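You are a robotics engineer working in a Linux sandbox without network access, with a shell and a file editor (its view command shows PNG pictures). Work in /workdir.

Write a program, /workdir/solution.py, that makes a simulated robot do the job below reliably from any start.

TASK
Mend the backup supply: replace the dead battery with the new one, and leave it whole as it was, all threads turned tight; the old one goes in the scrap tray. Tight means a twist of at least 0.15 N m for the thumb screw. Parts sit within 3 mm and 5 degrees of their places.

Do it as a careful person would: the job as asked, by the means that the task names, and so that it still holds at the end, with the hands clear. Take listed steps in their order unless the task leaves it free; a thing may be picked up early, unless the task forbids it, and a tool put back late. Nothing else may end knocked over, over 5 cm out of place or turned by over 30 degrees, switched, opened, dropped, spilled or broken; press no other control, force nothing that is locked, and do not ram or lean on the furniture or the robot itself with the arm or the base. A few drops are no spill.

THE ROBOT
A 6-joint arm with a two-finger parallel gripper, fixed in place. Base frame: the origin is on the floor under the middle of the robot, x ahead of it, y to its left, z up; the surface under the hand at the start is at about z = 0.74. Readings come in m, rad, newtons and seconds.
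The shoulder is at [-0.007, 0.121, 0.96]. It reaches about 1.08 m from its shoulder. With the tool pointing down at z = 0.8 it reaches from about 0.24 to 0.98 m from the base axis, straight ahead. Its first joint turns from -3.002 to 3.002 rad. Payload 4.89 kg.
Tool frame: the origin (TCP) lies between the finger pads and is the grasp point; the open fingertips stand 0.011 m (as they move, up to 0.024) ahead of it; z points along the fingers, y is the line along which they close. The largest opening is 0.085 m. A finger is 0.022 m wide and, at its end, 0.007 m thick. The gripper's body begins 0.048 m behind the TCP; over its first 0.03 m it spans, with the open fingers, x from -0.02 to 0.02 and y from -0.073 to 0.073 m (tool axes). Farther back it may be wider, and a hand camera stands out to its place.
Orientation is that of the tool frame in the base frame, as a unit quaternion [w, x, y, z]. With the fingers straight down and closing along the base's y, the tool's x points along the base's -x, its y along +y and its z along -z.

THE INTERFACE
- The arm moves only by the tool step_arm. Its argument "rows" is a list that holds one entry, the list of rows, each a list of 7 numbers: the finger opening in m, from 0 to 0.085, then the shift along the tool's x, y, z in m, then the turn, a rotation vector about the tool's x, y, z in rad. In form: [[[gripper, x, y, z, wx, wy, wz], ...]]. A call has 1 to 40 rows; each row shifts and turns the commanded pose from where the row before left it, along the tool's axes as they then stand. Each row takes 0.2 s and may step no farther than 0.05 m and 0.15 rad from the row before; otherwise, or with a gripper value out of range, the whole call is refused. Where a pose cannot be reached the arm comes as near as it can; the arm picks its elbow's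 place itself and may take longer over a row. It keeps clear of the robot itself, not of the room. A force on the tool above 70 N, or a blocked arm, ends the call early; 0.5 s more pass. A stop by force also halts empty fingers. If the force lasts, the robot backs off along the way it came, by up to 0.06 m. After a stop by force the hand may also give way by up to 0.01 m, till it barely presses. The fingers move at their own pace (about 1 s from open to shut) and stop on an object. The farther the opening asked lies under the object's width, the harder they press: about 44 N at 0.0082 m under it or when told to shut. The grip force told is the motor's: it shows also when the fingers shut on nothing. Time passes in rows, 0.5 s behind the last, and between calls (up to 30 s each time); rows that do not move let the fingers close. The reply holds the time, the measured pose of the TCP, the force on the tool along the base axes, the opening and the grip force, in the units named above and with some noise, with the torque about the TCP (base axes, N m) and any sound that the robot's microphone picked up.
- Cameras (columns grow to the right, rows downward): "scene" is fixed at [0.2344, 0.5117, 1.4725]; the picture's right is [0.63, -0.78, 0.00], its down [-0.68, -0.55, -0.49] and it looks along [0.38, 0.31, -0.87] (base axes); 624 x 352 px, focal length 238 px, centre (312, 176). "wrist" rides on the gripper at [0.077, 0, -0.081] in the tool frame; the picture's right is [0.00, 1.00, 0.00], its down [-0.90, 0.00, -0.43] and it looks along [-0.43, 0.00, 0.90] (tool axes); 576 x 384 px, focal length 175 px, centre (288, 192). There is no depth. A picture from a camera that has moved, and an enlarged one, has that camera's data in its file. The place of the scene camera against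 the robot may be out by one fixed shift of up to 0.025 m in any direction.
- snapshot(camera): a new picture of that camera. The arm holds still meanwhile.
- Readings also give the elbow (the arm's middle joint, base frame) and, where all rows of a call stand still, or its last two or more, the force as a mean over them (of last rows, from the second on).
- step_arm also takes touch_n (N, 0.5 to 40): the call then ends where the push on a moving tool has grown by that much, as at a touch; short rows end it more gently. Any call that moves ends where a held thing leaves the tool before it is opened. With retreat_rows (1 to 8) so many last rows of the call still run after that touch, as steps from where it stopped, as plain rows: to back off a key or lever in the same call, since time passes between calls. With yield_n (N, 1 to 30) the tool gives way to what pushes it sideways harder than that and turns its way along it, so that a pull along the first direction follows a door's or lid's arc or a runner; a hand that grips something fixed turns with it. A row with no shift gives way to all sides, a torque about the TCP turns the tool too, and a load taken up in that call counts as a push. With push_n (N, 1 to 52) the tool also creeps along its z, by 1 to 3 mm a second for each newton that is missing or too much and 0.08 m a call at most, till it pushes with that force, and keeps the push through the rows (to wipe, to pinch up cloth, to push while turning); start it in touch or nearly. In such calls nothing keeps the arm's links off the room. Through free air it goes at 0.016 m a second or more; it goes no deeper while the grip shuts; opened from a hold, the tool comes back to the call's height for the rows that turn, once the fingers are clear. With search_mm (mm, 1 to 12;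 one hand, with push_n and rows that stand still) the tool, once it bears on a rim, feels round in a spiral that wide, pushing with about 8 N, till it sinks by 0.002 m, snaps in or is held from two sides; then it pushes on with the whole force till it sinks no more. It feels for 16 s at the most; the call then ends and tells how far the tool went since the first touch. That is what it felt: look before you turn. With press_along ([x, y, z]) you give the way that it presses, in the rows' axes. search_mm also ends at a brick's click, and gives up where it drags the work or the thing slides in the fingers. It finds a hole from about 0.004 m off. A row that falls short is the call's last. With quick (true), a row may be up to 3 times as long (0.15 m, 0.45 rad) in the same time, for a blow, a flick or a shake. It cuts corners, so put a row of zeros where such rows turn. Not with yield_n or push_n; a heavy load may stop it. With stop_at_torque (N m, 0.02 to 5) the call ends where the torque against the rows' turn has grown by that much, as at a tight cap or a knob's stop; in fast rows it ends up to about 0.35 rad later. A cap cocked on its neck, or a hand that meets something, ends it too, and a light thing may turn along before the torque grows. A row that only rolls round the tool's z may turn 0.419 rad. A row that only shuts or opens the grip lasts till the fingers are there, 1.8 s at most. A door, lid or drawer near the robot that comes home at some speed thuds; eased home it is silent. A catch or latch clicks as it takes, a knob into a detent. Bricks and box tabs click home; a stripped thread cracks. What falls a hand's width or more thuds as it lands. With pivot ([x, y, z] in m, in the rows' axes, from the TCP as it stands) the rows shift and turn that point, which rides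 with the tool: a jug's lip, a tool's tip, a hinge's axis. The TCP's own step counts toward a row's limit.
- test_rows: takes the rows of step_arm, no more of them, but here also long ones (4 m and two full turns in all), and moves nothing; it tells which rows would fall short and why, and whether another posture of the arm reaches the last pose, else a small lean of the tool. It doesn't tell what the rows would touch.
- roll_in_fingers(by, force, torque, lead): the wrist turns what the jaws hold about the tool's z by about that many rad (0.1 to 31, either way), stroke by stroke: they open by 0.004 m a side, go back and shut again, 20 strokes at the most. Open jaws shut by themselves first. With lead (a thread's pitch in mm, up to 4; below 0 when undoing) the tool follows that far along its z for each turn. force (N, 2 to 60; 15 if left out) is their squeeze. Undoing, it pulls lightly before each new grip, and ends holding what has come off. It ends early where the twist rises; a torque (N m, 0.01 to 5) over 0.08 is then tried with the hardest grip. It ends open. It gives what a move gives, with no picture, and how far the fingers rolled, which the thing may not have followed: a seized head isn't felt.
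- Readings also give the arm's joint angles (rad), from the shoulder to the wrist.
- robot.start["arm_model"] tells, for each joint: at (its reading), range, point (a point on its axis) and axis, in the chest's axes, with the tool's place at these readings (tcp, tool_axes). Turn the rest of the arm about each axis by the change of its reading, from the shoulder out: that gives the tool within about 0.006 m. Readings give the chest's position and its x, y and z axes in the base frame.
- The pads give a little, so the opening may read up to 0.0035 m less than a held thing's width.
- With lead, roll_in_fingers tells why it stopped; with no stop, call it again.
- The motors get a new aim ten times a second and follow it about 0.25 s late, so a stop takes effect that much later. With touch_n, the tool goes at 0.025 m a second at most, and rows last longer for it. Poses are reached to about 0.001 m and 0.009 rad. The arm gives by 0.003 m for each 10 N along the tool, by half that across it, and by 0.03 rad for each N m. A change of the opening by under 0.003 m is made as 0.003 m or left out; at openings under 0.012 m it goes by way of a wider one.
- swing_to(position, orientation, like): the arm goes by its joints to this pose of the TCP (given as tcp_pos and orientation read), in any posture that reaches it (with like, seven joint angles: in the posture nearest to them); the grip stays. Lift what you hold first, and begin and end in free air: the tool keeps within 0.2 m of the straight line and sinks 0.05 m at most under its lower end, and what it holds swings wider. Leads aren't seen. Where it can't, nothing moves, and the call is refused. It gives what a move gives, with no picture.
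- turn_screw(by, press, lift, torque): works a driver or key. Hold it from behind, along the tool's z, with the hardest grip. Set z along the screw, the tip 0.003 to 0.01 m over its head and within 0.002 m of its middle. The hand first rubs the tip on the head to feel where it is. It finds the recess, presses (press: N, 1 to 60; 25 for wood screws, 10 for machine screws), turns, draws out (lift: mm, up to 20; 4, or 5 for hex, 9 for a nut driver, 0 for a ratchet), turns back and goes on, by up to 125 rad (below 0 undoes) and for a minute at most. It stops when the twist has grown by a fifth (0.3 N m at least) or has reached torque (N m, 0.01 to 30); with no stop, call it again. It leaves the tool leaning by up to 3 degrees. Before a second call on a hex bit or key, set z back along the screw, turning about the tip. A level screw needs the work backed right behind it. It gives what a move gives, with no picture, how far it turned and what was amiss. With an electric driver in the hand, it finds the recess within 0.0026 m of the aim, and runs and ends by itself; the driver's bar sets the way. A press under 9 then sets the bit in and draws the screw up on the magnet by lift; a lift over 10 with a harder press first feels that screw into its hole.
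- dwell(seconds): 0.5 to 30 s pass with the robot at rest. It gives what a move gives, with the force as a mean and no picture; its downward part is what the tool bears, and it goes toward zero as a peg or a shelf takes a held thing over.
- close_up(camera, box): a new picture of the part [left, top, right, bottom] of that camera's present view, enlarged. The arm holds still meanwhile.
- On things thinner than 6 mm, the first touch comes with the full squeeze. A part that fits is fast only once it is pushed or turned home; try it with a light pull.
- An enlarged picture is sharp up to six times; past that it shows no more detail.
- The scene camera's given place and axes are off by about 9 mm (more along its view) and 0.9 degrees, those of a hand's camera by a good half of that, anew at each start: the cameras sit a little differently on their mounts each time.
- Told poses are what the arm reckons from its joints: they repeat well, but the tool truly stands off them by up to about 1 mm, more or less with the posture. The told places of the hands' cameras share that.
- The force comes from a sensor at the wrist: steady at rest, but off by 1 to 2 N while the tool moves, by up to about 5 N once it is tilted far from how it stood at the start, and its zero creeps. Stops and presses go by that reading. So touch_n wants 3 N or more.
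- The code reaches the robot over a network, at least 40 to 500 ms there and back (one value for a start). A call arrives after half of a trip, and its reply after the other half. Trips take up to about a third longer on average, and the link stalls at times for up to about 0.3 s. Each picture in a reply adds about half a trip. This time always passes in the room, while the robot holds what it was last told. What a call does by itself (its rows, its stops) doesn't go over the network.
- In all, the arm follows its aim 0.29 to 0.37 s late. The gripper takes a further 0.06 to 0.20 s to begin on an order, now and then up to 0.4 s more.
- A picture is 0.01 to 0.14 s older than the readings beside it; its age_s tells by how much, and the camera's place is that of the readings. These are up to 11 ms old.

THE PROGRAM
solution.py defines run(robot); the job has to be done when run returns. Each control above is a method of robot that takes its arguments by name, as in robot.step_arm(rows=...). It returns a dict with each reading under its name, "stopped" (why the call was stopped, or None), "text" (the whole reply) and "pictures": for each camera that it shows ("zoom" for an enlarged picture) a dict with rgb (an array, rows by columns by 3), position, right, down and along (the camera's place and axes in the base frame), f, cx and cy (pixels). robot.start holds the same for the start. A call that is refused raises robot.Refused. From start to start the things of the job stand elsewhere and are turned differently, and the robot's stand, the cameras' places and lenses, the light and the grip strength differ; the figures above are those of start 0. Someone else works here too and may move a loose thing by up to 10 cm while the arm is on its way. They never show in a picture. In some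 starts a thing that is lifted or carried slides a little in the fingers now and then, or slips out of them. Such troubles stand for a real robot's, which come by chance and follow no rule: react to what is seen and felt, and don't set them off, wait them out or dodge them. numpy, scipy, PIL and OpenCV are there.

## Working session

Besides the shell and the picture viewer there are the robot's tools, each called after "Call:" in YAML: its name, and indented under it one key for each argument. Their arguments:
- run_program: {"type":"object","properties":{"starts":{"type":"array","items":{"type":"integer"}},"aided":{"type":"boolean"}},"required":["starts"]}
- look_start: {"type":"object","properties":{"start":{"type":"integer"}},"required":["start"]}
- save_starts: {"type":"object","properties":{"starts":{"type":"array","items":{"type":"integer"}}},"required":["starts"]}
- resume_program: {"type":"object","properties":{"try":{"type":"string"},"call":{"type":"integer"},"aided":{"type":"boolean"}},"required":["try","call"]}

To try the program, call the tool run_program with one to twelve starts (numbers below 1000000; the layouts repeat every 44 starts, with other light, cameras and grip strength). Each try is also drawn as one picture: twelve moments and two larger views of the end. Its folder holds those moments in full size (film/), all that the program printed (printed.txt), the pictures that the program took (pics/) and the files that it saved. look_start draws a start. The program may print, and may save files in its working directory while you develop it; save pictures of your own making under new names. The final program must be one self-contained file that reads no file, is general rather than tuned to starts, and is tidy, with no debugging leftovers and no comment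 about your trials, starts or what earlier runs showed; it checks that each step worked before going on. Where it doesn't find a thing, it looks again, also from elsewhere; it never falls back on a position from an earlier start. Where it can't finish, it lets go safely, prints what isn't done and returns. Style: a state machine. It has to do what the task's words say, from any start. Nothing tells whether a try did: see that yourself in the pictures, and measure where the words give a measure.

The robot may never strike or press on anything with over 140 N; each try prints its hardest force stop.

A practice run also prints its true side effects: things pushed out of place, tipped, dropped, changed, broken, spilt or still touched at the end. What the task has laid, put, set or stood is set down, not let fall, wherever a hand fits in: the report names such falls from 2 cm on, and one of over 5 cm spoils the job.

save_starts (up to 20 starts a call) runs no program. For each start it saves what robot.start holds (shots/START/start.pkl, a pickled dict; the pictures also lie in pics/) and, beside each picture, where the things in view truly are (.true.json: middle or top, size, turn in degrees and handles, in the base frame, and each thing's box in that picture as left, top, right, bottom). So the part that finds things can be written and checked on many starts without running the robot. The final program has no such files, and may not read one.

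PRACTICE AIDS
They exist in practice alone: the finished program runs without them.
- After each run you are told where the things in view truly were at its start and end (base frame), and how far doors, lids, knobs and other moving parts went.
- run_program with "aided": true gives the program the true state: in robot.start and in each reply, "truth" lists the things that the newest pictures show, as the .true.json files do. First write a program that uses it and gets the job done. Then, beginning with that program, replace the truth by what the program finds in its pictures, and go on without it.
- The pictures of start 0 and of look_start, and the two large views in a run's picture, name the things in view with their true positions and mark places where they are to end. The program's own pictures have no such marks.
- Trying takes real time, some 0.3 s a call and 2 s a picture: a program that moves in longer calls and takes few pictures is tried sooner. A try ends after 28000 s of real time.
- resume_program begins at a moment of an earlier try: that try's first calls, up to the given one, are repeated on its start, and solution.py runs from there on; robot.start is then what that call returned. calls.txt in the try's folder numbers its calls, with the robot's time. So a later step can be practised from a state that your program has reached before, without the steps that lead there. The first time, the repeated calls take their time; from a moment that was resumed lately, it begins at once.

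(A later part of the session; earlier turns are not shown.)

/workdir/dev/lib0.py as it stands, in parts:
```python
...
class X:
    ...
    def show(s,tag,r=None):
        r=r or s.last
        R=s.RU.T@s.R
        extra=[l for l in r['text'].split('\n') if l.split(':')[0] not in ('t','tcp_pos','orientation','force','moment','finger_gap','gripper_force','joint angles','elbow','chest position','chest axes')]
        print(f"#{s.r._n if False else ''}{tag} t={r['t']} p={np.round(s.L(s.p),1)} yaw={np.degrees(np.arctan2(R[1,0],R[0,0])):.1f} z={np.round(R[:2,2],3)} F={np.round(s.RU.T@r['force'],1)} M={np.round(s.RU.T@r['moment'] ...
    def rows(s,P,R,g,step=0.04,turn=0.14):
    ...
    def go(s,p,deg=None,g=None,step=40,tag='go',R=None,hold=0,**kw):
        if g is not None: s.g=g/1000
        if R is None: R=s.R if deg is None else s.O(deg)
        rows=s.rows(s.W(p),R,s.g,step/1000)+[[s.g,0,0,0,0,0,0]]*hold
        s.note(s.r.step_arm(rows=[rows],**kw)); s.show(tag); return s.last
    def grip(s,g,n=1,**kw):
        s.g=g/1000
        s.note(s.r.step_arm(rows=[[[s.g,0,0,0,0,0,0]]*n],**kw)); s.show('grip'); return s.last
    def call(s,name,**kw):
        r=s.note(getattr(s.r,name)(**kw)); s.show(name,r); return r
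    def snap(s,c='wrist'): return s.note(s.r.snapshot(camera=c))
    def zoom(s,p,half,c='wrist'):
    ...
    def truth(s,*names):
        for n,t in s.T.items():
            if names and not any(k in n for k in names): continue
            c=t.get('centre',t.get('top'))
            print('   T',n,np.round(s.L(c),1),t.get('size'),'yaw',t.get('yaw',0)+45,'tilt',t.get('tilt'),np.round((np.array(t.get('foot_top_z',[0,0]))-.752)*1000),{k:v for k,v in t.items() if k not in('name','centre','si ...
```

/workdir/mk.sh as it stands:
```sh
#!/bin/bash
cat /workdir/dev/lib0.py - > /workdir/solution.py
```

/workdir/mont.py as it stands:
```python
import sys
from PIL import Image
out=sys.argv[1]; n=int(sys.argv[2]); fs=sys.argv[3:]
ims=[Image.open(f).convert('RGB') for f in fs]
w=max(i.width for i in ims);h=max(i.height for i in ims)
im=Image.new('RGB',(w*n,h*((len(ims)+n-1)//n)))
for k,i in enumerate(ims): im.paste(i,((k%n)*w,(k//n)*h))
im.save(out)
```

Call:
run_program:
  starts: [0]
  aided: true

```text
start 0: the program ran to its end; ended at 120 s after 15 calls; force stops 0; side effects: none; picture: runs/003_start0/film.png
truly, at the start (base frame, m): new battery middle [0.597, 0.45, 0.781], turned -159.0 degrees; supply cover middle [0.424, 0.601, 0.816], turned -45.0 degrees; thumb screw middle [0.375, 0.651, 0.835], turned -45.0 degrees; ups scrap top [0.308, 0.831, 0.756], turned -45.0 degrees; backup supply unit middle [0.424, 0.601, 0.791], turned -45.0 degrees; grey job board middle [0.431, 0.608, 0.746], turned -45.0 degrees
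truly, at the end (base frame, m): new battery middle [0.597, 0.45, 0.781], turned -159.0 degrees; supply cover middle [0.424, 0.601, 0.817], turned -45.0 degrees; thumb screw middle [0.375, 0.651, 0.838], turned 116.0 degrees; ups scrap top [0.308, 0.831, 0.756], turned -45.0 degrees; backup supply unit middle [0.424, 0.601, 0.791], turned -45.0 degrees; grey job board middle [0.431, 0.608, 0.746], turned -45.0 degrees; scrap tray middle [0.308, 0.831, 0.767], turned -45.0 degrees; backup supply leaflet middle [0.639, 0.794, 0.873], turned -45.0 degrees
/workdir/runs/003_start0 True
   T new battery [229.1  15.6  29. ] [0.097, 0.043, 0.059] yaw -114.0 tilt 0 [ 0. 58.] {}
   T supply cover [ 0.  0. 64.] [0.18, 0.096, 0.065] yaw 0.0 tilt 0 [32. 97.] {}
   T thumb screw [-70.    0.7  83. ] [0.024, 0.024, 0.026] yaw 0.0 tilt 0 [70. 96.] {}
   T ups scrap [-244.7   80.6    4. ] [0.144, 0.104] yaw 0.0 tilt None [-752. -752.] {}
   T backup supply unit [ 0.  0. 39.] [0.18, 0.096, 0.078] yaw 0.0 tilt 0 [ 0. 78.] {}
   T grey job board [-0.   9.9 -6. ] [0.68, 0.32, 0.012] yaw 0.0 tilt 0 [-12.   0.] {}
#go t=2.7 p=[-70.9  -0.3 200.1] yaw=-90.0 z=[0.003 0.001] F=[ 0.6 -0.3 -0.6] M=[0.06 0.08 0.  ] gap=85.1 gf=0.2 j6=0.148 stop=None ["joints allow a turn about the tool's z of: [2.793, -3.142]"]
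#go t=5.3 p=[-69.7  -0.3 120. ] yaw=-90.0 z=[0.001 0.002] F=[-0.4  0.4  0. ] M=[-0.06 -0.06  0.  ] gap=45.2 gf=0.0 j6=0.148 stop=None ["joints allow a turn about the tool's z of: [2.793, -3.142]"]
#go t=7.9 p=[-69.5   0.6 106.3] yaw=-90.0 z=[0.001 0.002] F=[-0.6  0.4 -0.2] M=[-0.05 -0.06  0.02] gap=45.2 gf=0.0 j6=0.148 stop=None ["joints allow a turn about the tool's z of: [2.793, -3.142]"]
#grip t=10.8 p=[-70.1   0.6 106.5] yaw=-90.0 z=[-0.001  0.003] F=[-0.4  0.4  0.1] M=[-0.04 -0.01  0.02] gap=24.1 gf=25.5 j6=0.148 stop=None ['mean force: [-0.32, 1.03, 0.05]', "joints allow a turn about the tool's z of: [2.793, -3.142]"]
#roll_in_fingers t=48.9 p=[-69.8   0.1 107.4] yaw=-88.9 z=[-0.008 -0.003] F=[-0.3 -0.6  0.1] M=[ 0.08 -0.04  0.  ] gap=35.6 gf=0.1 j6=0.127 stop=None ['mean force: [-0.43, 0.05, -0.07]', 'fingers rolled: -6.301', 'strokes: 4']
   T thumb screw [-70.    0.7  84. ] [0.024, 0.024, 0.026] yaw 1.0 tilt 0 [71. 97.] {}
#roll_in_fingers t=118.4 p=[-70.4   0.1 110.3] yaw=71.3 z=[ 0.005 -0.008] F=[-0.4  0.6 -0.7] M=[-0.08 -0.05  0.  ] gap=35.6 gf=0.0 j6=-2.663 stop=None ['mean force: [0.11, 0.8, -0.46]', 'fingers rolled: -15.359', 'strokes: 6']
   T thumb screw [-70.    0.7  86. ] [0.024, 0.024, 0.026] yaw 161.0 tilt 0 [73. 98.] {}
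```

```bash
cd /workdir; ls runs/003_start0/pics; python3 mont.py pics/m.png 3 $(ls runs/003_start0/pics/*.png | tail -n +3)
```

```text
000_scene.json
000_scene.png
000_wrist.json
000_wrist.png
002_wrist.json
002_wrist.png
003_zoom.json
003_zoom.png
006_wrist.json
006_wrist.png
007_zoom.json
007_zoom.png
009_zoom.json
009_zoom.png
012_zoom.json
012_zoom.png
015_wrist.json
015_wrist.png
018_wrist.json
018_wrist.png
019_zoom.json
019_zoom.png
```

View /workdir/pics/m.png

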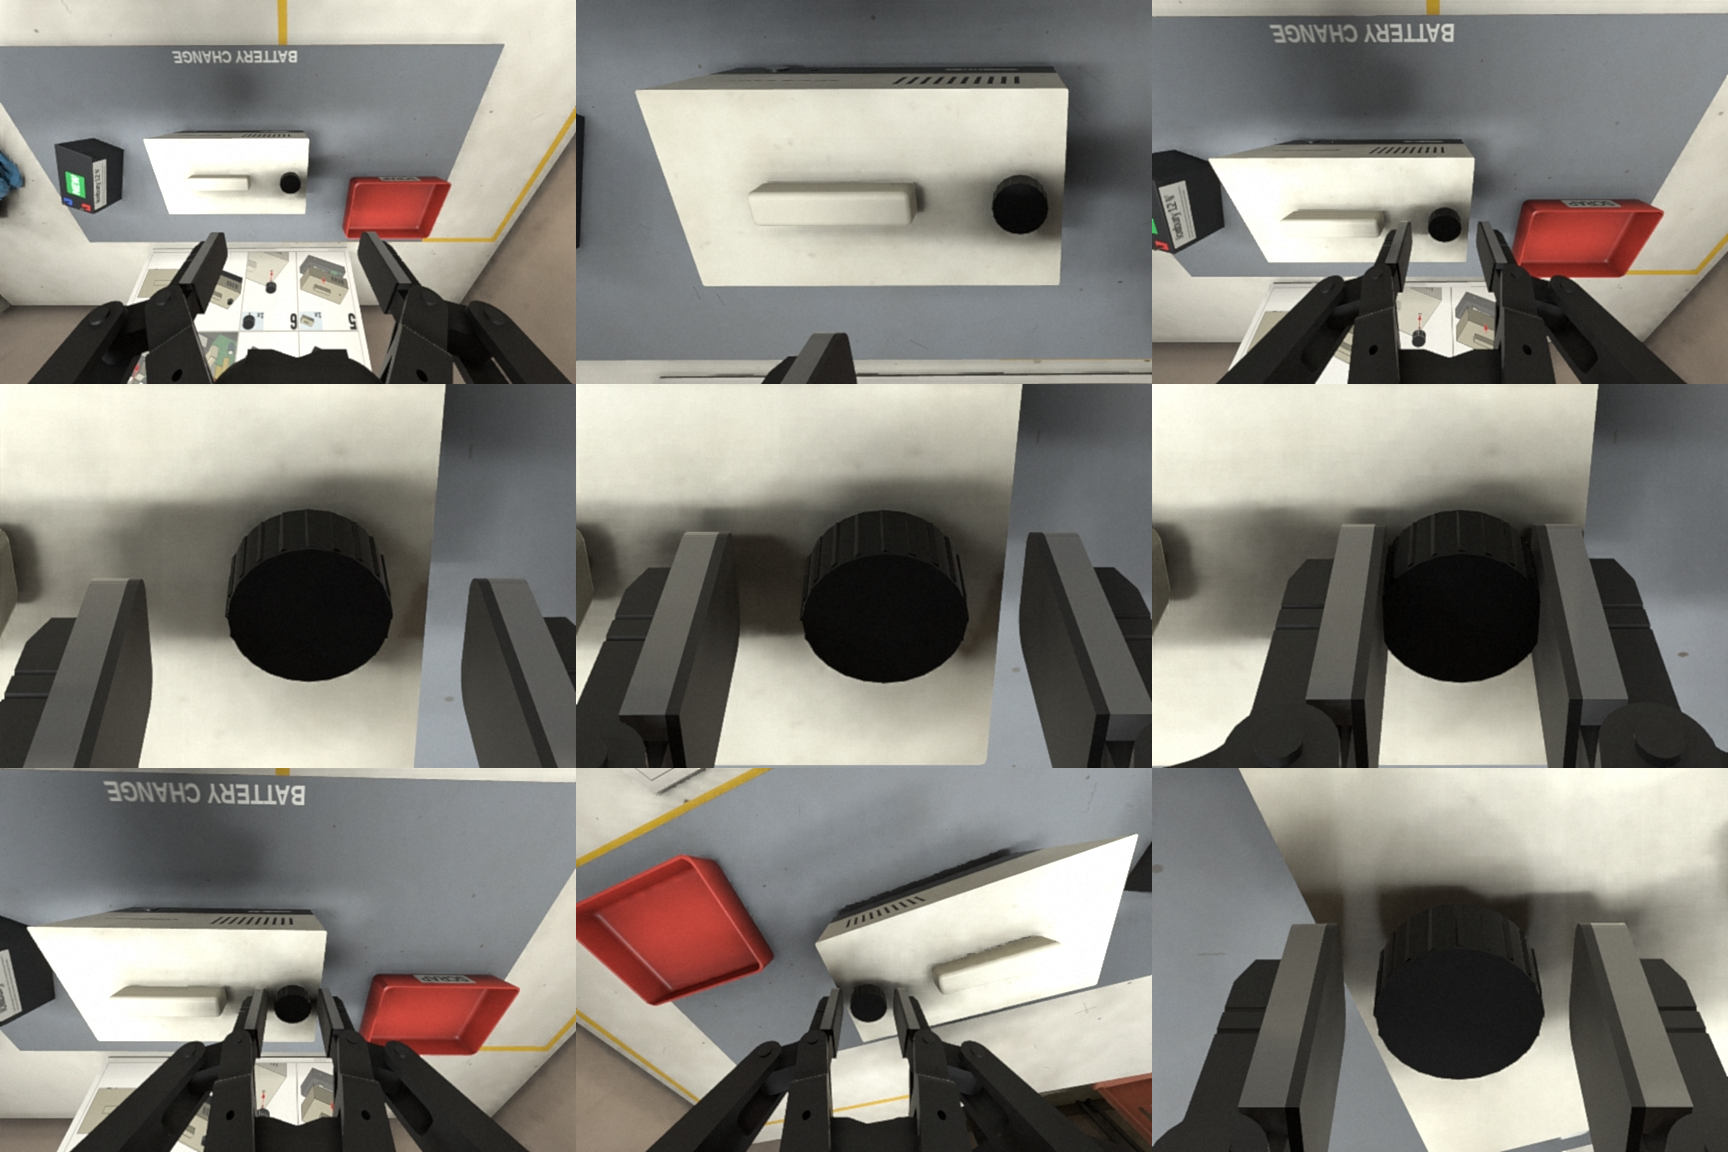

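```bash
cd /workdir; cat runs/003_start0/calls.txt; ./mk.sh <<'E'
def run(robot):
    x=X(robot,(0.4243,0.6010),g=0.0356)
    for i in range(4):
        r=x.call('roll_in_fingers',by=-31,lead=-0.8)
        x.snap();x.truth('screw','cover')
        x.zoom([-70,0,90],30)
        if r['stopped'] or r['finger_gap']<0.03: break
    print(r['text'], r.keys())
E
```

```text
1 2.7 s step_arm
2 3.0 s snapshot
3 3.5 s close_up
4 5.3 s step_arm
5 5.6 s snapshot
6 6.2 s close_up
7 7.9 s step_arm
8 8.2 s close_up
9 10.8 s step_arm
10 11.2 s close_up
11 48.9 s roll_in_fingers
12 49.3 s snapshot
13 118.4 s roll_in_fingers
14 118.7 s snapshot
15 119.3 s close_up
```

Call:
resume_program:
  try: "003_start0"
  call: 15
  aided: true

```text
start 0: the program ran to its end; ended at 217 s after 6 calls; force stops 0; side effects: ups screw is still touched; picture: runs/004_start0/film.png
truly, at the start (base frame, m): new battery middle [0.597, 0.45, 0.781], turned -159.0 degrees; supply cover middle [0.424, 0.601, 0.816], turned -45.0 degrees; thumb screw middle [0.375, 0.651, 0.835], turned -45.0 degrees; ups scrap top [0.308, 0.831, 0.756], turned -45.0 degrees; backup supply unit middle [0.424, 0.601, 0.791], turned -45.0 degrees; grey job board middle [0.431, 0.608, 0.746], turned -45.0 degrees
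truly, at the end (base frame, m): new battery middle [0.597, 0.45, 0.781], turned -159.0 degrees; supply cover middle [0.424, 0.601, 0.817], turned -45.0 degrees; thumb screw middle [0.375, 0.651, 0.844], turned 116.0 degrees; ups scrap top [0.308, 0.831, 0.756], turned -45.0 degrees; backup supply unit middle [0.424, 0.601, 0.791], turned -45.0 degrees; grey job board middle [0.431, 0.608, 0.746], turned -45.0 degrees; scrap tray middle [0.308, 0.831, 0.767], turned -45.0 degrees; backup supply leaflet middle [0.639, 0.794, 0.873], turned -45.0 degrees
#roll_in_fingers t=183.0 p=[-70.1  -0.5 112.3] yaw=71.1 z=[-0.01   0.006] F=[-0.2 -0.2 -0.5] M=[ 0.04 -0.03  0.  ] gap=35.6 gf=0.1 j6=-2.667 stop=None ['mean force: [-0.41, 0.16, -0.57]', 'fingers rolled: -12.566', 'strokes: 5']
   T supply cover [-0.2 -0.2 65. ] [0.18, 0.096, 0.065] yaw 0.0 tilt 0 [32. 97.] {}
   T thumb screw [-70.2   0.5  87. ] [0.024, 0.024, 0.026] yaw 161.0 tilt 0 [ 74. 100.] {}
#roll_in_fingers t=216.1 p=[-70.   -0.1 118. ] yaw=71.2 z=[-0.006  0.001] F=[-0.7 -0.  -0.9] M=[-0.01 -0.1  -0.02] gap=24.1 gf=43.7 j6=-2.667 stop=it has come off its thread and is still held ['fingers rolled: -6.283', 'strokes: 3', 'stopped: it has come off its thread and is still held']
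   T supply cover [-0.2 -0.2 65. ] [0.18, 0.096, 0.065] yaw 0.0 tilt 0 [32. 97.] {}
   T thumb screw [-70.2   0.5  92. ] [0.024, 0.024, 0.026] yaw 161.0 tilt 1 [ 79. 106.] {}
t: 216.1
tcp_pos: [0.3747, 0.6504, 0.87]
orientation: [-0.003, 0.974, 0.227, -0.001]
force: [-0.5, 0.5, -0.9]
moment: [-0.08, -0.06, -0.02]
finger_gap: 0.0241
gripper_force: 43.7
joint angles: [0.932, 0.665, 0.0, 1.389, 2.058, 1.567, -2.667]
elbow: [0.211, 0.2149, 1.2938]
chest position: [-0.0, -0.0002, 0.96]
chest axes: [[1.0, 0.0, 0.0], [0.0, 1.0, 0.0], [0.0, 0.0, 1.0]]
fingers rolled: -6.283
strokes: 3
stopped: it has come off its thread and is still held dict_keys(['stopped', 'text', 't', 'tcp_pos', 'orientation', 'force', 'moment', 'finger_gap', 'gripper_force', 'joint angles', 'elbow', 'chest position', 'chest axes', 'fingers rolled', 'strokes', 'truth', 'pictures'])
```

```bash
cd /workdir; tail -7 runs/004_start0/calls.txt; ./mk.sh <<'E'
def run(robot):
    x=X(robot,(0.4243,0.6010),g=0.015)
    x.go([-70,0,110],71,touch_n=3,step=2)
    x.snap();x.truth('screw','cover')
    x.grip(40)
    x.go([-70,0,150],71)
    x.snap();x.truth('screw','cover')
    x.zoom([-70,0,90],30)
    x.go([10,0,150],0)
    x.go([10,0,110],0,touch_n=4,g=30)
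    x.snap()
    x.grip(0)
    x.snap()
    x.go([10,0,125],0,step=3)
    x.snap();x.truth('screw','cover')
    x.go([10,0,190],0,step=10,hold=3)
    x.snap();x.truth('screw','cover')
    x.zoom([0,0,80],100,'scene')
    x.go([10,-200,190],0,step=20,hold=3)
    x.zoom([0,0,50],70,'scene')
    x.snap('scene');x.truth()
E
```

```text
15 119.3 s close_up
16 183.0 s roll_in_fingers
17 183.3 s snapshot
18 183.9 s close_up
19 216.1 s roll_in_fingers
20 216.5 s snapshot
21 217.0 s close_up
```

Call:
resume_program:
  try: "004_start0"
  call: 21
  aided: true

```text
start 0: the program ran to its end; ended at 244 s after 20 calls; force stops 0; side effects: ups cover is still touched; picture: runs/005_start0/film.png
truly, at the start (base frame, m): new battery middle [0.597, 0.45, 0.781], turned -159.0 degrees; supply cover middle [0.424, 0.601, 0.816], turned -45.0 degrees; thumb screw middle [0.375, 0.651, 0.835], turned -45.0 degrees; ups scrap top [0.308, 0.831, 0.756], turned -45.0 degrees; backup supply unit middle [0.424, 0.601, 0.791], turned -45.0 degrees; grey job board middle [0.431, 0.608, 0.746], turned -45.0 degrees
truly, at the end (base frame, m): new battery middle [0.597, 0.45, 0.781], turned -159.0 degrees; supply cover middle [0.283, 0.46, 0.896], turned -45.0 degrees; terminal link middle [0.407, 0.618, 0.813], turned -45.0 degrees; battery clamp middle [0.461, 0.564, 0.807], turned -45.0 degrees; thumb screw middle [0.233, 0.51, 0.915], turned 116.0 degrees; dead battery middle [0.444, 0.581, 0.786], turned -45.0 degrees; ups scrap top [0.308, 0.831, 0.756], turned -45.0 degrees; backup supply unit middle [0.424, 0.601, 0.791], turned -45.0 degrees; grey job board middle [0.431, 0.608, 0.746], turned -45.0 degrees; scrap tray middle [0.308,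 0.831, 0.767], turned -45.0 degrees
rn about the tool's z of: [4.538, -1.396]"]
#go t=228.7 p=[ 10.3   0.1 109.6] yaw=0.1 z=[ 0.007 -0.001] F=[ 0.3  0.6 -0.1] M=[-0.08  0.03  0.01] gap=30.4 gf=0.2 j6=-1.536 stop=None ["joints allow a turn about the tool's z of: [4.538, -1.396]"]
#grip t=231.2 p=[ 10.3   0.1 109.7] yaw=0.1 z=[ 0.008 -0.003] F=[0.4 0.4 0.3] M=[-0.14  0.06  0.01] gap=15.8 gf=43.8 j6=-1.536 stop=None ['mean force: [0.46, 0.11, 0.11]', "joints allow a turn about the tool's z of: [4.538, -1.396]"]
#go t=234.0 p=[  9.8  -0.1 125.6] yaw=0.1 z=[ 0.001 -0.002] F=[ 0.5  0.1 -2.7] M=[-0.    0.06 -0.01] gap=15.8 gf=44.3 j6=-1.538 stop=None ["joints allow a turn about the tool's z of: [4.538, -1.396]"]
   T supply cover [-0.2 -0.2 80. ] [0.18, 0.096, 0.065] yaw 0.0 tilt 1 [ 47. 114.] {}
   T thumb screw [-70.2   0.5 100. ] [0.024, 0.024, 0.026] yaw 161.0 tilt 1 [ 87. 112.] {}
#go t=237.5 p=[ 10.   -0.3 189.7] yaw=0.1 z=[-0.004  0.005] F=[ 0.1 -0.5 -1.3] M=[ 0.06 -0.01 -0.02] gap=15.8 gf=43.8 j6=-1.539 stop=None ['mean force: [-0.25, -0.11, -2.02]', "joints allow a turn about the tool's z of: [4.538, -1.396]"]
   T supply cover [ -0.9   0.5 144. ] [0.18, 0.096, 0.065] yaw 0.0 tilt 1 [110. 178.] {}
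   T thumb screw [-70.2   0.5 164. ] [0.024, 0.024, 0.026] yaw 161.0 tilt 1 [151. 177.] {}
#go t=242.6 p=[   9.9 -199.8  189.5] yaw=0.1 z=[ 0.003 -0.001] F=[-0.2  0.1 -2.2] M=[ 0.   -0.04  0.01] gap=15.8 gf=43.5 j6=-1.522 stop=None ['mean force: [-0.32, -0.03, -2.12]', "joints allow a turn about the tool's z of: [4.538, -1.396]"]
   T new battery [228.9  15.3  29. ] [0.097, 0.043, 0.059] yaw -114.0 tilt 0 [ 0. 58.] {}
   T supply cover [  -0.2 -199.6  144. ] [0.18, 0.096, 0.065] yaw 0.0 tilt 0 [111. 177.] {}
   T thumb screw [ -70.9 -199.6  163. ] [0.024, 0.024, 0.026] yaw 161.0 tilt 0 [150. 176.] {}
   T ups scrap [-244.9   80.4    4. ] [0.144, 0.104] yaw 0.0 tilt None [-752. -752.] {}
   T backup supply unit [-0.2 -0.2 39. ] [0.18, 0.096, 0.078] yaw 0.0 tilt 0 [ 0. 78.] {}
   T grey job board [-0.2  9.7 -6. ] [0.68, 0.32, 0.012] yaw 0.0 tilt 0 [-12.   0.] {}
   T scrap tray [-244.9   80.4   15. ] [0.15, 0.11, 0.03] yaw 0.0 tilt 0 [ 0. 30.] {}
   T backup supply leaflet [ 15.3 288.3 121. ] [0.42, 0.193, 0.265] yaw 0.0 tilt 0 [-12. 253.] {}
   T terminal link [-24.3  -0.2  61. ] [0.046, 0.038, 0.023] yaw 0.0 tilt 0 [49. 72.] {}
   T battery clamp [52.1 -0.2 55. ] [0.016, 0.064, 0.035] yaw 0.0 tilt 0 [37. 72.] {}
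   T dead battery [28.1 -0.2 34. ] [0.097, 0.043, 0.059] yaw 0.0 tilt 0 [ 5. 63.] {}
```

```bash
cd /workdir; sed -i "s/'chest axes')\]/'chest axes',\"joints allow a turn about the tool's z of\")]/" dev/lib0.py; head -12 runs/005_start0/printed.txt | cut -c1-200; ls runs/005_start0/pics/*.png; python3 mont.py pics/m.png 3 $(ls runs/005_start0/pics/*.png | tail -n 9)
```

```text
#go t=218.9 p=[-70.3  -0.3 114.3] yaw=71.2 z=[-0.006  0.001] F=[ 0.2 -0.4 -0.1] M=[ 0.03  0.04 -0.01] gap=24.1 gf=43.3 j6=-2.667 stop=stopped in row 4: the force on the tool changed by as much as was 
   T supply cover [-0.2 -0.2 65. ] [0.18, 0.096, 0.065] yaw 0.0 tilt 0 [32. 97.] {}
   T thumb screw [-70.2   0.5  89. ] [0.024, 0.024, 0.026] yaw 161.0 tilt 0 [ 76. 102.] {}
#grip t=221.0 p=[-70.3  -0.4 114.7] yaw=71.2 z=[-0.006  0.001] F=[ 0.1 -0.4 -0.6] M=[0.05 0.01 0.01] gap=40.3 gf=0.0 j6=-2.667 stop=None ['mean force: [-0.13, -0.07, -0.61]', "joints allow a turn abou
#go t=222.2 p=[-70.3  -0.1 149.7] yaw=70.7 z=[0.003 0.001] F=[ 0.1 -0.5 -1. ] M=[ 0.06  0.02 -0.01] gap=40.3 gf=0.0 j6=-2.655 stop=None ["joints allow a turn about the tool's z of: [5.585, -0.349]"]
   T supply cover [-0.2 -0.2 65. ] [0.18, 0.096, 0.065] yaw 0.0 tilt 0 [32. 97.] {}
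   T thumb screw [-70.2   0.5  87. ] [0.024, 0.024, 0.026] yaw 161.0 tilt 0 [ 75. 100.] {}
#go t=226.0 p=[ 10.4   0.5 150.9] yaw=-0.0 z=[-0.002 -0.001] F=[-0.3 -0.1  0. ] M=[ 0.02 -0.04  0.  ] gap=40.3 gf=0.0 j6=-1.538 stop=None ["joints allow a turn about the tool's z of: [4.538, -1.396]"]
#go t=228.7 p=[ 10.3   0.1 109.6] yaw=0.1 z=[ 0.007 -0.001] F=[ 0.3  0.6 -0.1] M=[-0.08  0.03  0.01] gap=30.4 gf=0.2 j6=-1.536 stop=None ["joints allow a turn about the tool's z of: [4.538, -1.396]"]
#grip t=231.2 p=[ 10.3   0.1 109.7] yaw=0.1 z=[ 0.008 -0.003] F=[0.4 0.4 0.3] M=[-0.14  0.06  0.01] gap=15.8 gf=43.8 j6=-1.536 stop=None ['mean force: [0.46, 0.11, 0.11]', "joints allow a turn about t
#go t=234.0 p=[  9.8  -0.1 125.6] yaw=0.1 z=[ 0.001 -0.002] F=[ 0.5  0.1 -2.7] M=[-0.    0.06 -0.01] gap=15.8 gf=44.3 j6=-1.538 stop=None ["joints allow a turn about the tool's z of: [4.538, -1.396]"]
   T supply cover [-0.2 -0.2 80. ] [0.18, 0.096, 0.065] yaw 0.0 tilt 1 [ 47. 114.] {}
runs/005_start0/pics/030_zoom.png
runs/005_start0/pics/032_wrist.png
runs/005_start0/pics/035_wrist.png
runs/005_start0/pics/036_zoom.png
runs/005_start0/pics/040_wrist.png
runs/005_start0/pics/042_wrist.png
runs/005_start0/pics/044_wrist.png
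runs/005_start0/pics/046_wrist.png
runs/005_start0/pics/047_scene.png
runs/005_start0/pics/048_zoom.png
runs/005_start0/pics/050_zoom.png
runs/005_start0/pics/051_scene.png
```

View /workdir/pics/m.png

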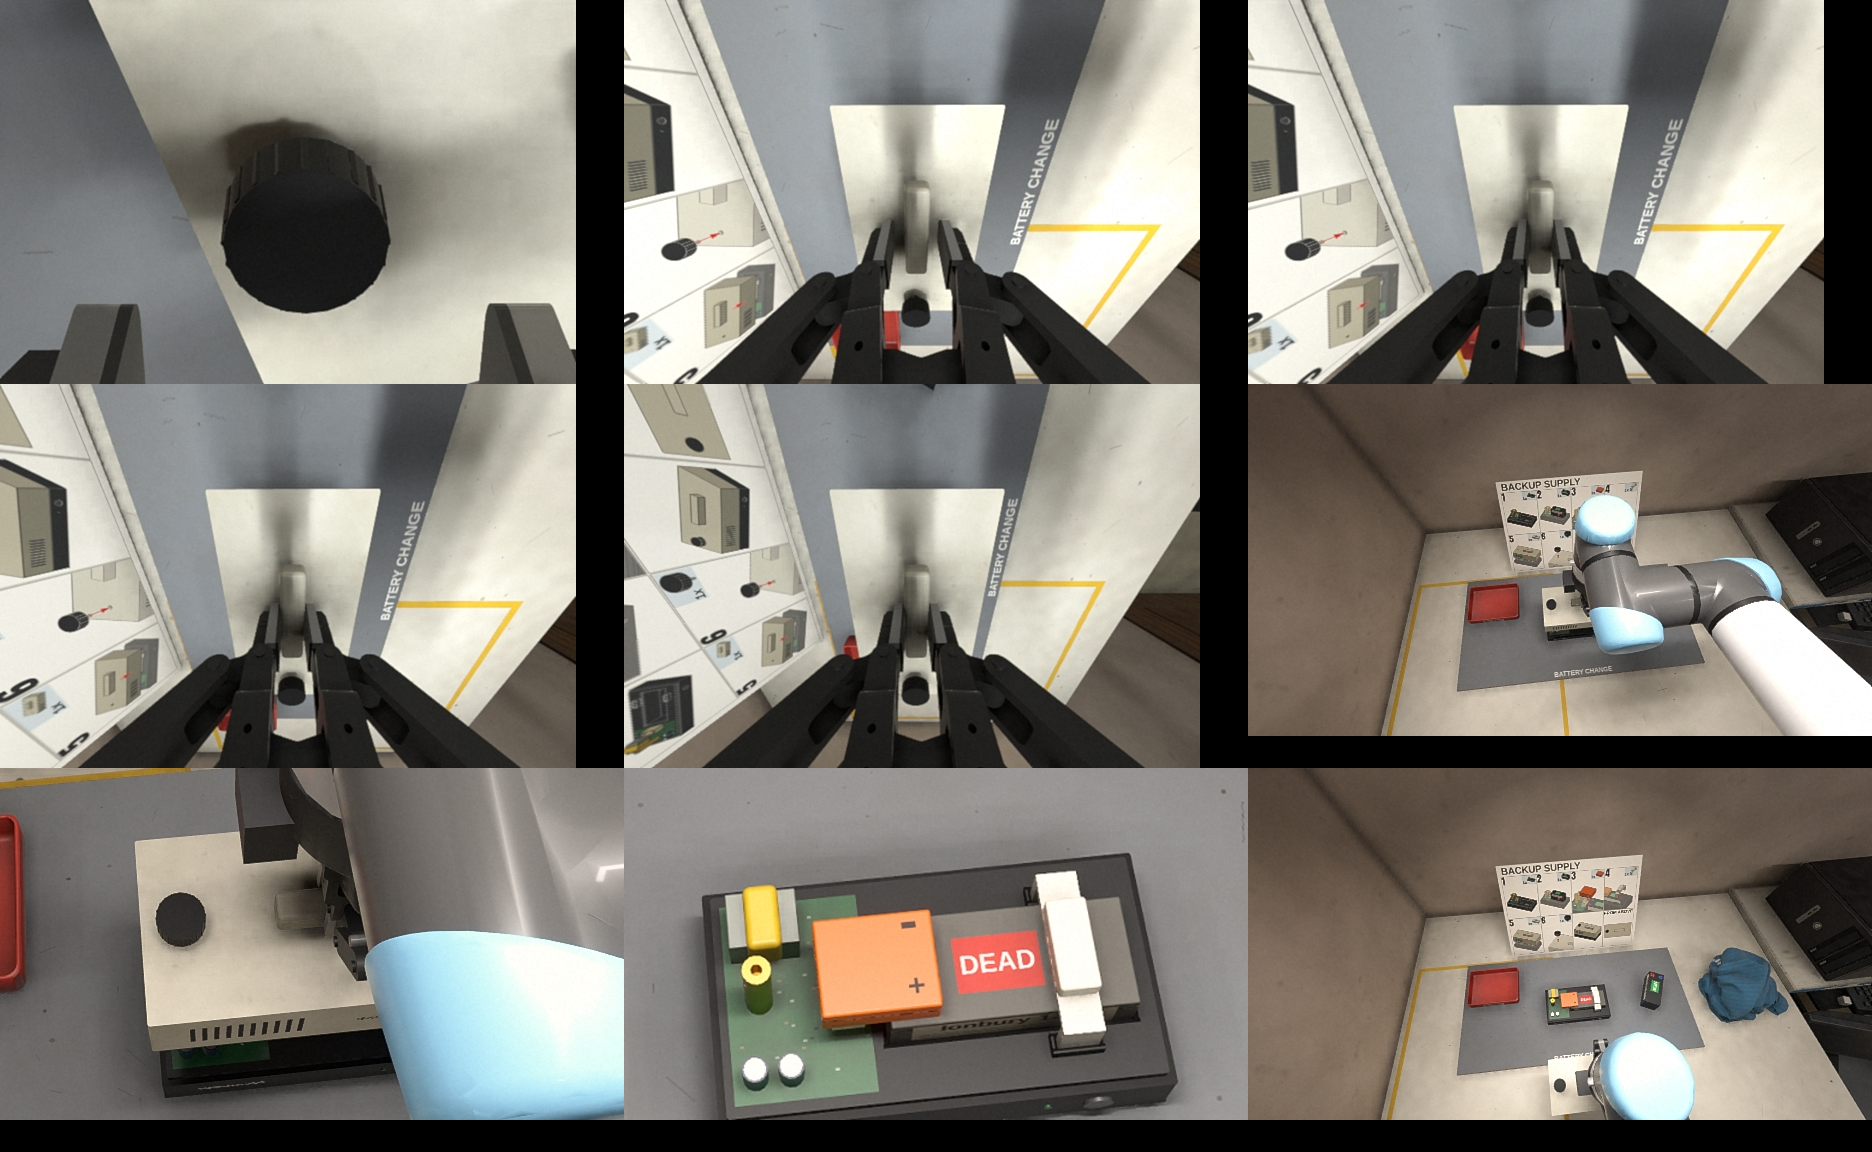

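```bash
cd /workdir; tail -1 runs/005_start0/calls.txt; ./mk.sh <<'E'
def run(robot):
    x=X(robot,(0.4243,0.6010),g=0.0)
    x.go([-205,-80,190],0,step=30)
    x.go([-205,-80,90],0,step=30)
    x.go([-205,-80,70],0,step=2,touch_n=3)
    x.grip(40)
    x.go([-205,-80,160],0)
    x.go([0,0,160],-90,g=85)
    x.zoom([0,0,50],75); x.truth('cover','screw')
    x.go([52,-60,100],-90)
    x.zoom([52,0,55],40)
    x.go([-24,-60,100],-90)
    x.zoom([-24,0,55],40)
    x.go([52,0,130],-90,g=32)
    x.go([52,0,88],-90,touch_n=4)
    x.grip(0)
    x.zoom([52,0,55],45)
    for z in (90,92,95,100,130): x.go([52,0,z],-90,step=2 if z<120 else 10,hold=3)
    x.zoom([52,0,100],45); x.truth('clamp')
    x.go([70,-105,130],-90,step=30)
    x.go([70,-105,65],-90,step=30)
    x.go([70,-105,45],-90,step=2,touch_n=3)
    x.grip(32)
    x.go([70,-105,130],-90)
    x.zoom([70,-105,15],45); x.truth('clamp')
    x.go([-24,0,130],0,g=56)
    x.zoom([-24,0,60],45)
E
```

```text
41 243.4 s snapshot
```

Call:
resume_program:
  try: "005_start0"
  call: 41
  aided: true

```text
start 0: the program ran to its end; ended at 295 s after 29 calls; force stops 0; side effects: none; picture: runs/006_start0/film.png
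truly, at the start (base frame, m): new battery middle [0.597, 0.45, 0.781], turned -159.0 degrees; supply cover middle [0.424, 0.601, 0.816], turned -45.0 degrees; thumb screw middle [0.375, 0.651, 0.835], turned -45.0 degrees; ups scrap top [0.308, 0.831, 0.756], turned -45.0 degrees; backup supply unit middle [0.424, 0.601, 0.791], turned -45.0 degrees; grey job board middle [0.431, 0.608, 0.746], turned -45.0 degrees
truly, at the end (base frame, m): supply cover middle [0.216, 0.698, 0.784], turned -45.0 degrees; terminal link middle [0.407, 0.618, 0.813], turned -45.0 degrees; battery clamp middle [0.399, 0.476, 0.769], turned -45.0 degrees; thumb screw middle [0.167, 0.747, 0.803], turned 116.0 degrees; dead battery middle [0.444, 0.581, 0.786], turned -45.0 degrees; ups scrap top [0.308, 0.831, 0.756], turned -45.0 degrees; backup supply unit middle [0.424, 0.601, 0.791], turned -45.0 degrees; grey job board middle [0.431, 0.608, 0.746], turned -45.0 degrees; scrap tray middle [0.308, 0.831, 0.767], turned -45.0 degrees; backup supply leaflet middle [0.639, 0.794, 0.873], turned -45.0 degrees
 0.] F=[-0.1  0.1  0.3] M=[-0.02 -0.04  0.02] gap=32.0 gf=0.0 j6=-0.028 stop=None []
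#grip t=270.3 p=[51.4  0.6 88.4] yaw=-90.0 z=[0.003 0.007] F=[ 2.8  0.8 -0.2] M=[ 0.04 -0.03  0.01] gap=15.8 gf=44.4 j6=-0.026 stop=None ['mean force: [1.48, -0.96, -0.13]']
#go t=272.6 p=[51.5  0.6 88.4] yaw=-90.0 z=[0.    0.006] F=[ 1.8  4.3 -4.8] M=[ 0.23 -0.17  0.01] gap=15.8 gf=43.8 j6=-0.028 stop=None ['mean force: [4.07, 1.85, -4.78]']
#go t=274.6 p=[52.2  0.3 94.3] yaw=-90.0 z=[-0.003 -0.007] F=[-0.4  2.3 -0.6] M=[ 0.16 -0.01 -0.01] gap=15.8 gf=43.3 j6=-0.03 stop=None ['mean force: [1.48, 1.76, -0.68]', 'heard: pop']
#go t=276.5 p=[51.9 -0.6 94.7] yaw=-90.0 z=[-0.004  0.002] F=[ 0.1  2.7 -0.7] M=[ 0.12 -0.05  0.  ] gap=15.8 gf=43.4 j6=-0.03 stop=None ['mean force: [1.89, 1.4, -0.65]']
#go t=278.8 p=[51.8  0.1 99.8] yaw=-90.0 z=[ 0.004 -0.006] F=[-0.3 -0.4 -0.3] M=[ 0.07 -0.06 -0.01] gap=15.8 gf=43.9 j6=-0.026 stop=None ['mean force: [-0.52, -0.14, -0.5]']
#go t=281.2 p=[ 51.9  -0.3 129.9] yaw=-90.0 z=[-0.003 -0.001] F=[-0.3 -0.1  0.2] M=[ 0.02 -0.06 -0.02] gap=15.8 gf=43.9 j6=-0.03 stop=None ['mean force: [-0.12, -0.09, 0.28]']
   T battery clamp [52.1 -1.6 96. ] [0.016, 0.064, 0.035] yaw 0.0 tilt 0 [ 78. 114.] {}
#go t=283.6 p=[  70.4 -105.5  129.5] yaw=-90.0 z=[0.001 0.002] F=[ 0.4  0.1 -0.2] M=[-0.04  0.08  0.  ] gap=15.8 gf=43.9 j6=-0.065 stop=None []
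#go t=285.1 p=[  70.2 -104.9   64.7] yaw=-89.9 z=[0.001 0.002] F=[0.3 0.7 0. ] M=[-0.08  0.03  0.  ] gap=15.8 gf=43.8 j6=-0.065 stop=None []
#go t=287.8 p=[  69.9 -104.7   51.7] yaw=-89.9 z=[0.001 0.002] F=[-0.2 -0.2  0.7] M=[ 0.07 -0.01  0.  ] gap=15.8 gf=43.7 j6=-0.065 stop=stopped in row 9: the force on the tool changed by as much as was asked; the commanded pose now lies on the row's line, as far along as the tool got ["stopped in row 9: the force on the tool changed by as much as was asked; the commanded pose now lies on the row's line, as far along as the tool got"]
#grip t=289.4 p=[  69.8 -104.6   51.7] yaw=-89.9 z=[0.001 0.002] F=[-0.4 -0.4  0.3] M=[ 0.06 -0.06  0.  ] gap=31.7 gf=0.1 j6=-0.065 stop=None ['mean force: [-0.36, -0.09, 0.31]']
#go t=290.8 p=[  70.3 -105.2  129.7] yaw=-90.5 z=[0.001 0.002] F=[ 0.1  0.1 -0.4] M=[-0.03  0.01 -0.01] gap=31.7 gf=0.1 j6=-0.054 stop=None []
   T battery clamp [  70.5 -106.3   17. ] [0.016, 0.064, 0.035] yaw 0.0 tilt 0 [ 0. 35.] {}
#go t=294.8 p=[-24.7   0.5 129.7] yaw=-0.0 z=[-0.002 -0.005] F=[ 0.3 -0.1 -0.1] M=[0.04 0.04 0.01] gap=55.4 gf=0.1 j6=-1.487 stop=None []
```

```bash
cd /workdir; python3 mont.py pics/m.png 3 $(ls runs/006_start0/pics/*.png | tail -n 7); head -14 runs/006_start0/printed.txt
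```

```text
#go t=246.4 p=[-204.4  -80.8  191.1] yaw=-0.0 z=[-0.004  0.   ] F=[ 0.4 -0.2 -1.4] M=[0.06 0.02 0.01] gap=15.8 gf=43.7 j6=-1.21 stop=None []
#go t=248.3 p=[-204.1  -79.5   90.1] yaw=-0.0 z=[-0.004  0.   ] F=[ 0.  -0.1 -1.7] M=[ 0.03 -0.03  0.  ] gap=15.8 gf=44.2 j6=-1.211 stop=None []
#go t=250.9 p=[-205.1  -79.1   78.9] yaw=-0.0 z=[-0.001 -0.003] F=[ 0.1 -0.4 -1.7] M=[ 0.   -0.06  0.  ] gap=15.8 gf=43.4 j6=-1.21 stop=stopped in row 9: the force on the tool changed by as much as was asked; the commanded pose now lies on the row's line, as far along as the tool got ["stopped in row 9: the force on the tool changed by as much as was asked; the commanded pose now lies on the row's line, as far along as the tool got"]
#grip t=252.6 p=[-205.3  -79.    79.1] yaw=-0.0 z=[ 0.004 -0.   ] F=[ 0.1 -0.3 -0.7] M=[0.04 0.02 0.  ] gap=40.3 gf=0.0 j6=-1.206 stop=None ['mean force: [-0.05, -0.26, -0.75]']
#go t=254.2 p=[-204.9  -80.   159.8] yaw=-0.0 z=[-0.003  0.003] F=[-0.4  0.4 -0.1] M=[-0.04 -0.06 -0.02] gap=40.3 gf=0.0 j6=-1.21 stop=None []
#go t=257.6 p=[  0.6  -0.1 159.9] yaw=-90.0 z=[0.003 0.001] F=[-0.4 -0.3 -0.5] M=[ 0.03 -0.06  0.  ] gap=84.8 gf=0.0 j6=0.049 stop=None []
   T supply cover [-215.9  -78.7   32. ] [0.18, 0.096, 0.065] yaw 0.0 tilt 0 [ 0. 65.] {}
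   T thumb screw [-285.2  -78.7   51. ] [0.024, 0.024, 0.026] yaw 161.0 tilt 0 [38. 64.] {}
#go t=259.7 p=[ 50.8 -61.   99.5] yaw=-89.9 z=[0.001 0.002] F=[ 0.4 -0.2 -0.1] M=[0.03 0.04 0.04] gap=84.8 gf=0.0 j6=-0.03 stop=None []
#go t=262.5 p=[-22.3 -59.3 100.7] yaw=-90.3 z=[-0.    -0.006] F=[0.1 0.5 0.3] M=[-0.06 -0.    0.  ] gap=84.8 gf=0.0 j6=0.094 stop=None []
#go t=264.9 p=[ 51.8  -0.4 129.5] yaw=-90.0 z=[-0.001 -0.002] F=[-0.1 -0.6 -0.5] M=[ 0.08 -0.04 -0.01] gap=32.0 gf=0.1 j6=-0.028 stop=None []
#go t=268.5 p=[51.6  0.7 88.5] yaw=-90.0 z=[0. 0.] F=[-0.1  0.1  0.3] M=[-0.02 -0.04  0.02] gap=32.0 gf=0.0 j6=-0.028 stop=None []
#grip t=270.3 p=[51.4  0.6 88.4] yaw=-90.0 z=[0.003 0.007] F=[ 2.8  0.8 -0.2] M=[ 0.04 -0.03  0.01] gap=15.8 gf=44.4 j6=-0.026 stop=None ['mean force: [1.48, -0.96, -0.13]']
#go t=272.6 p=[51.5  0.6 88.4] yaw=-90.0 z=[0.    0.006] F=[ 1.8  4.3 -4.8] M=[ 0.23 -0.17  0.01] gap=15.8 gf=43.8 j6=-0.028 stop=None ['mean force: [4.07, 1.85, -4.78]']
```

View /workdir/pics/m.png

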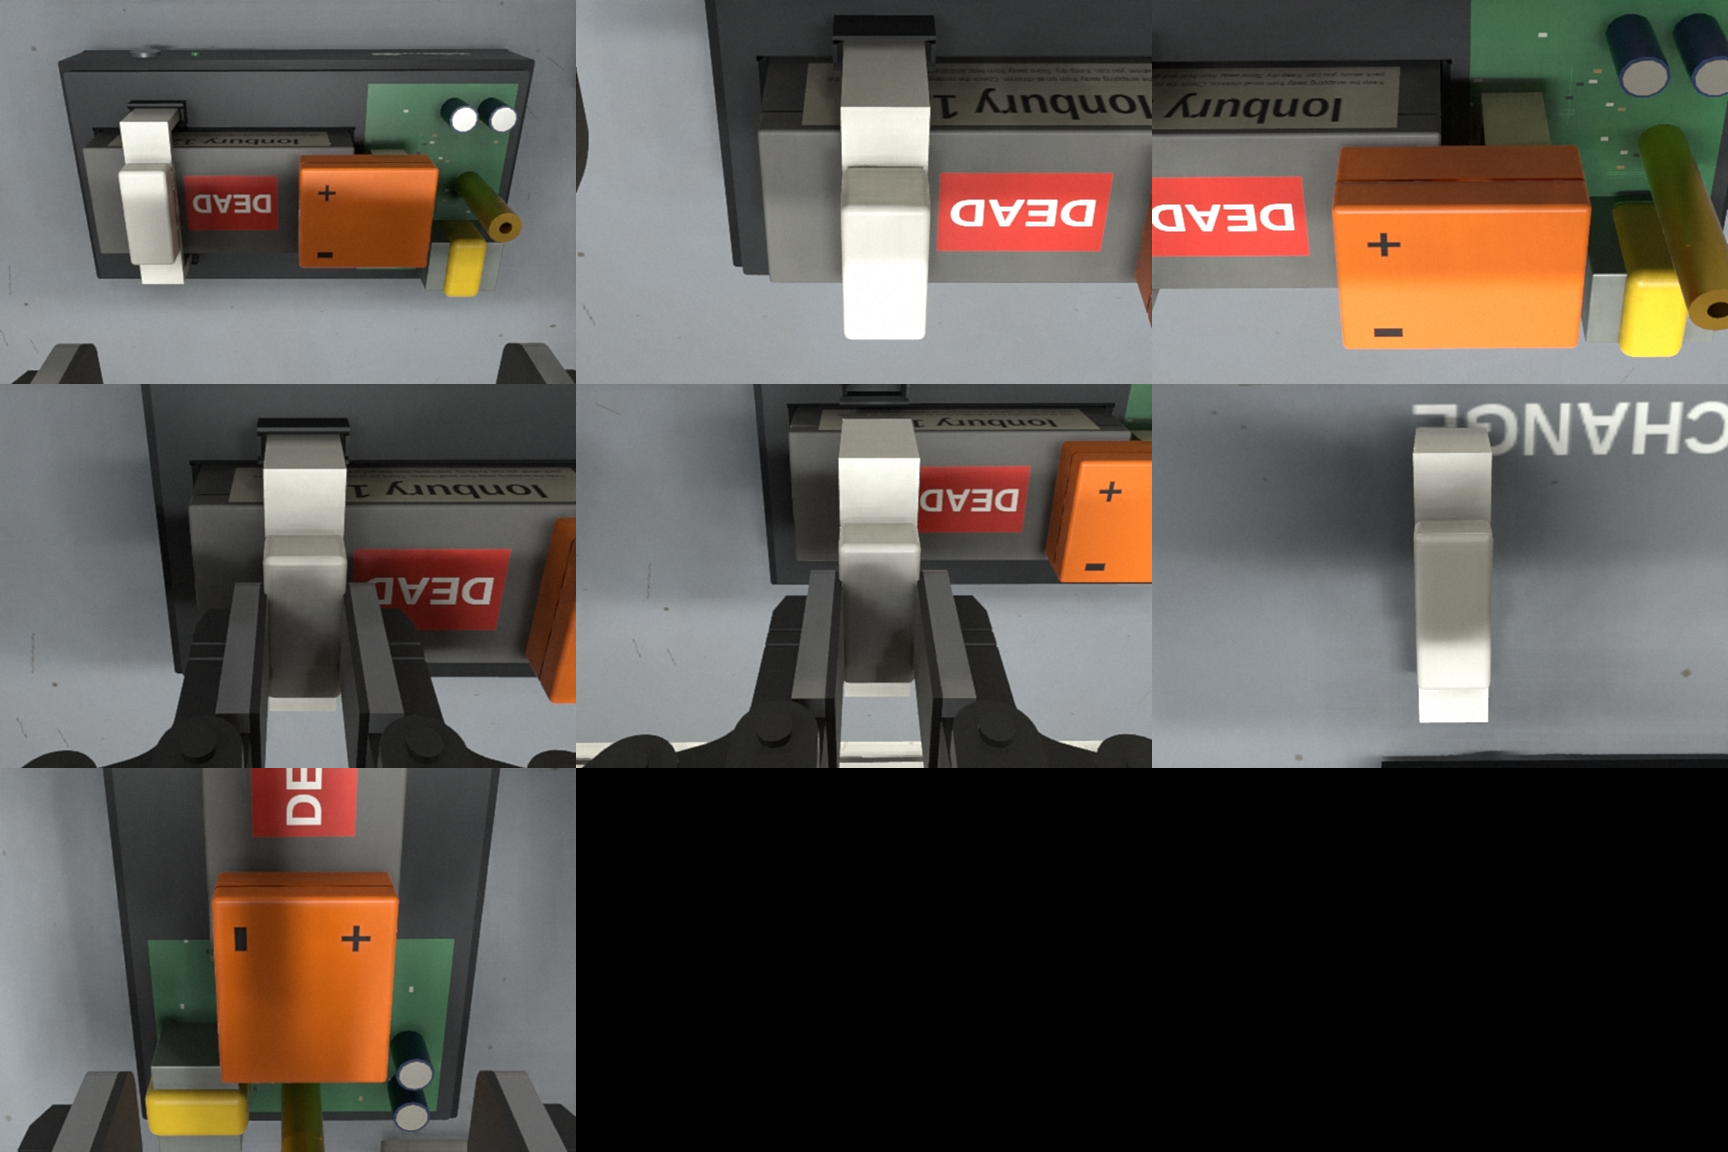

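```bash
cd /workdir; sed -i "s/ stop={r\['stopped'\]}//" dev/lib0.py; tail -1 runs/006_start0/calls.txt; ./mk.sh <<'E'
def run(robot):
    x=X(robot,(0.4243,0.6010),g=0.056)
    x.go([-24,0,82],0,touch_n=4)
    x.grip(0)
    x.zoom([-24,0,60],45)
    for z in (84,86,88,92,130): x.go([-24,0,z],0,step=2 if z<120 else 10,hold=3)
    x.zoom([-24,0,108],45); x.truth('link')
    x.zoom([-24,0,108],45,'scene')
    x.go([-40,-105,130],0,step=30)
    x.go([-40,-105,45],0,step=30)
    x.go([-40,-105,25],0,step=2,touch_n=3)
    x.zoom([-40,-105,12],45)
    x.grip(56)
    x.zoom([-40,-105,12],45)
    x.go([-40,-105,130],0)
    x.go([-40,-165,130],-90,g=85)
    x.go([-40,-215,30],-90)
    x.zoom([-40,-105,12],35); x.truth('link')
    x.go([-40,-165,130],-90)
    x.go([-24,-60,100],-90)
    x.zoom([-24,0,50],40)
    x.go([-24,60,130],-90)
    x.zoom([-24,0,50],40)
    x.go([28,0,130],0,g=62)
    x.go([28,0,62],0,touch_n=4)
    x.grip(0)
    x.snap()
    for z in (64,68,75,90,150): x.go([28,0,z],0,step=2 if z<80 else 10,hold=3)
    x.snap();x.truth('dead')
    x.go([-245,80,150],0,step=30)
    x.go([-245,80,75],0,step=30)
    x.go([-245,80,50],0,step=2,touch_n=4)
    x.grip(62)
    x.go([-245,80,160],0)
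    x.snap();x.truth('dead')
    x.go([0,0,160],-90,g=85)
    x.zoom([0,0,40],75)
    x.go([40,70,130],-90,g=85)
    x.zoom([40,0,35],45)
    x.go([52,-30,90],-90,g=85)
    x.zoom([52,0,35],40)
E
```

```text
70 295.1 s close_up
```

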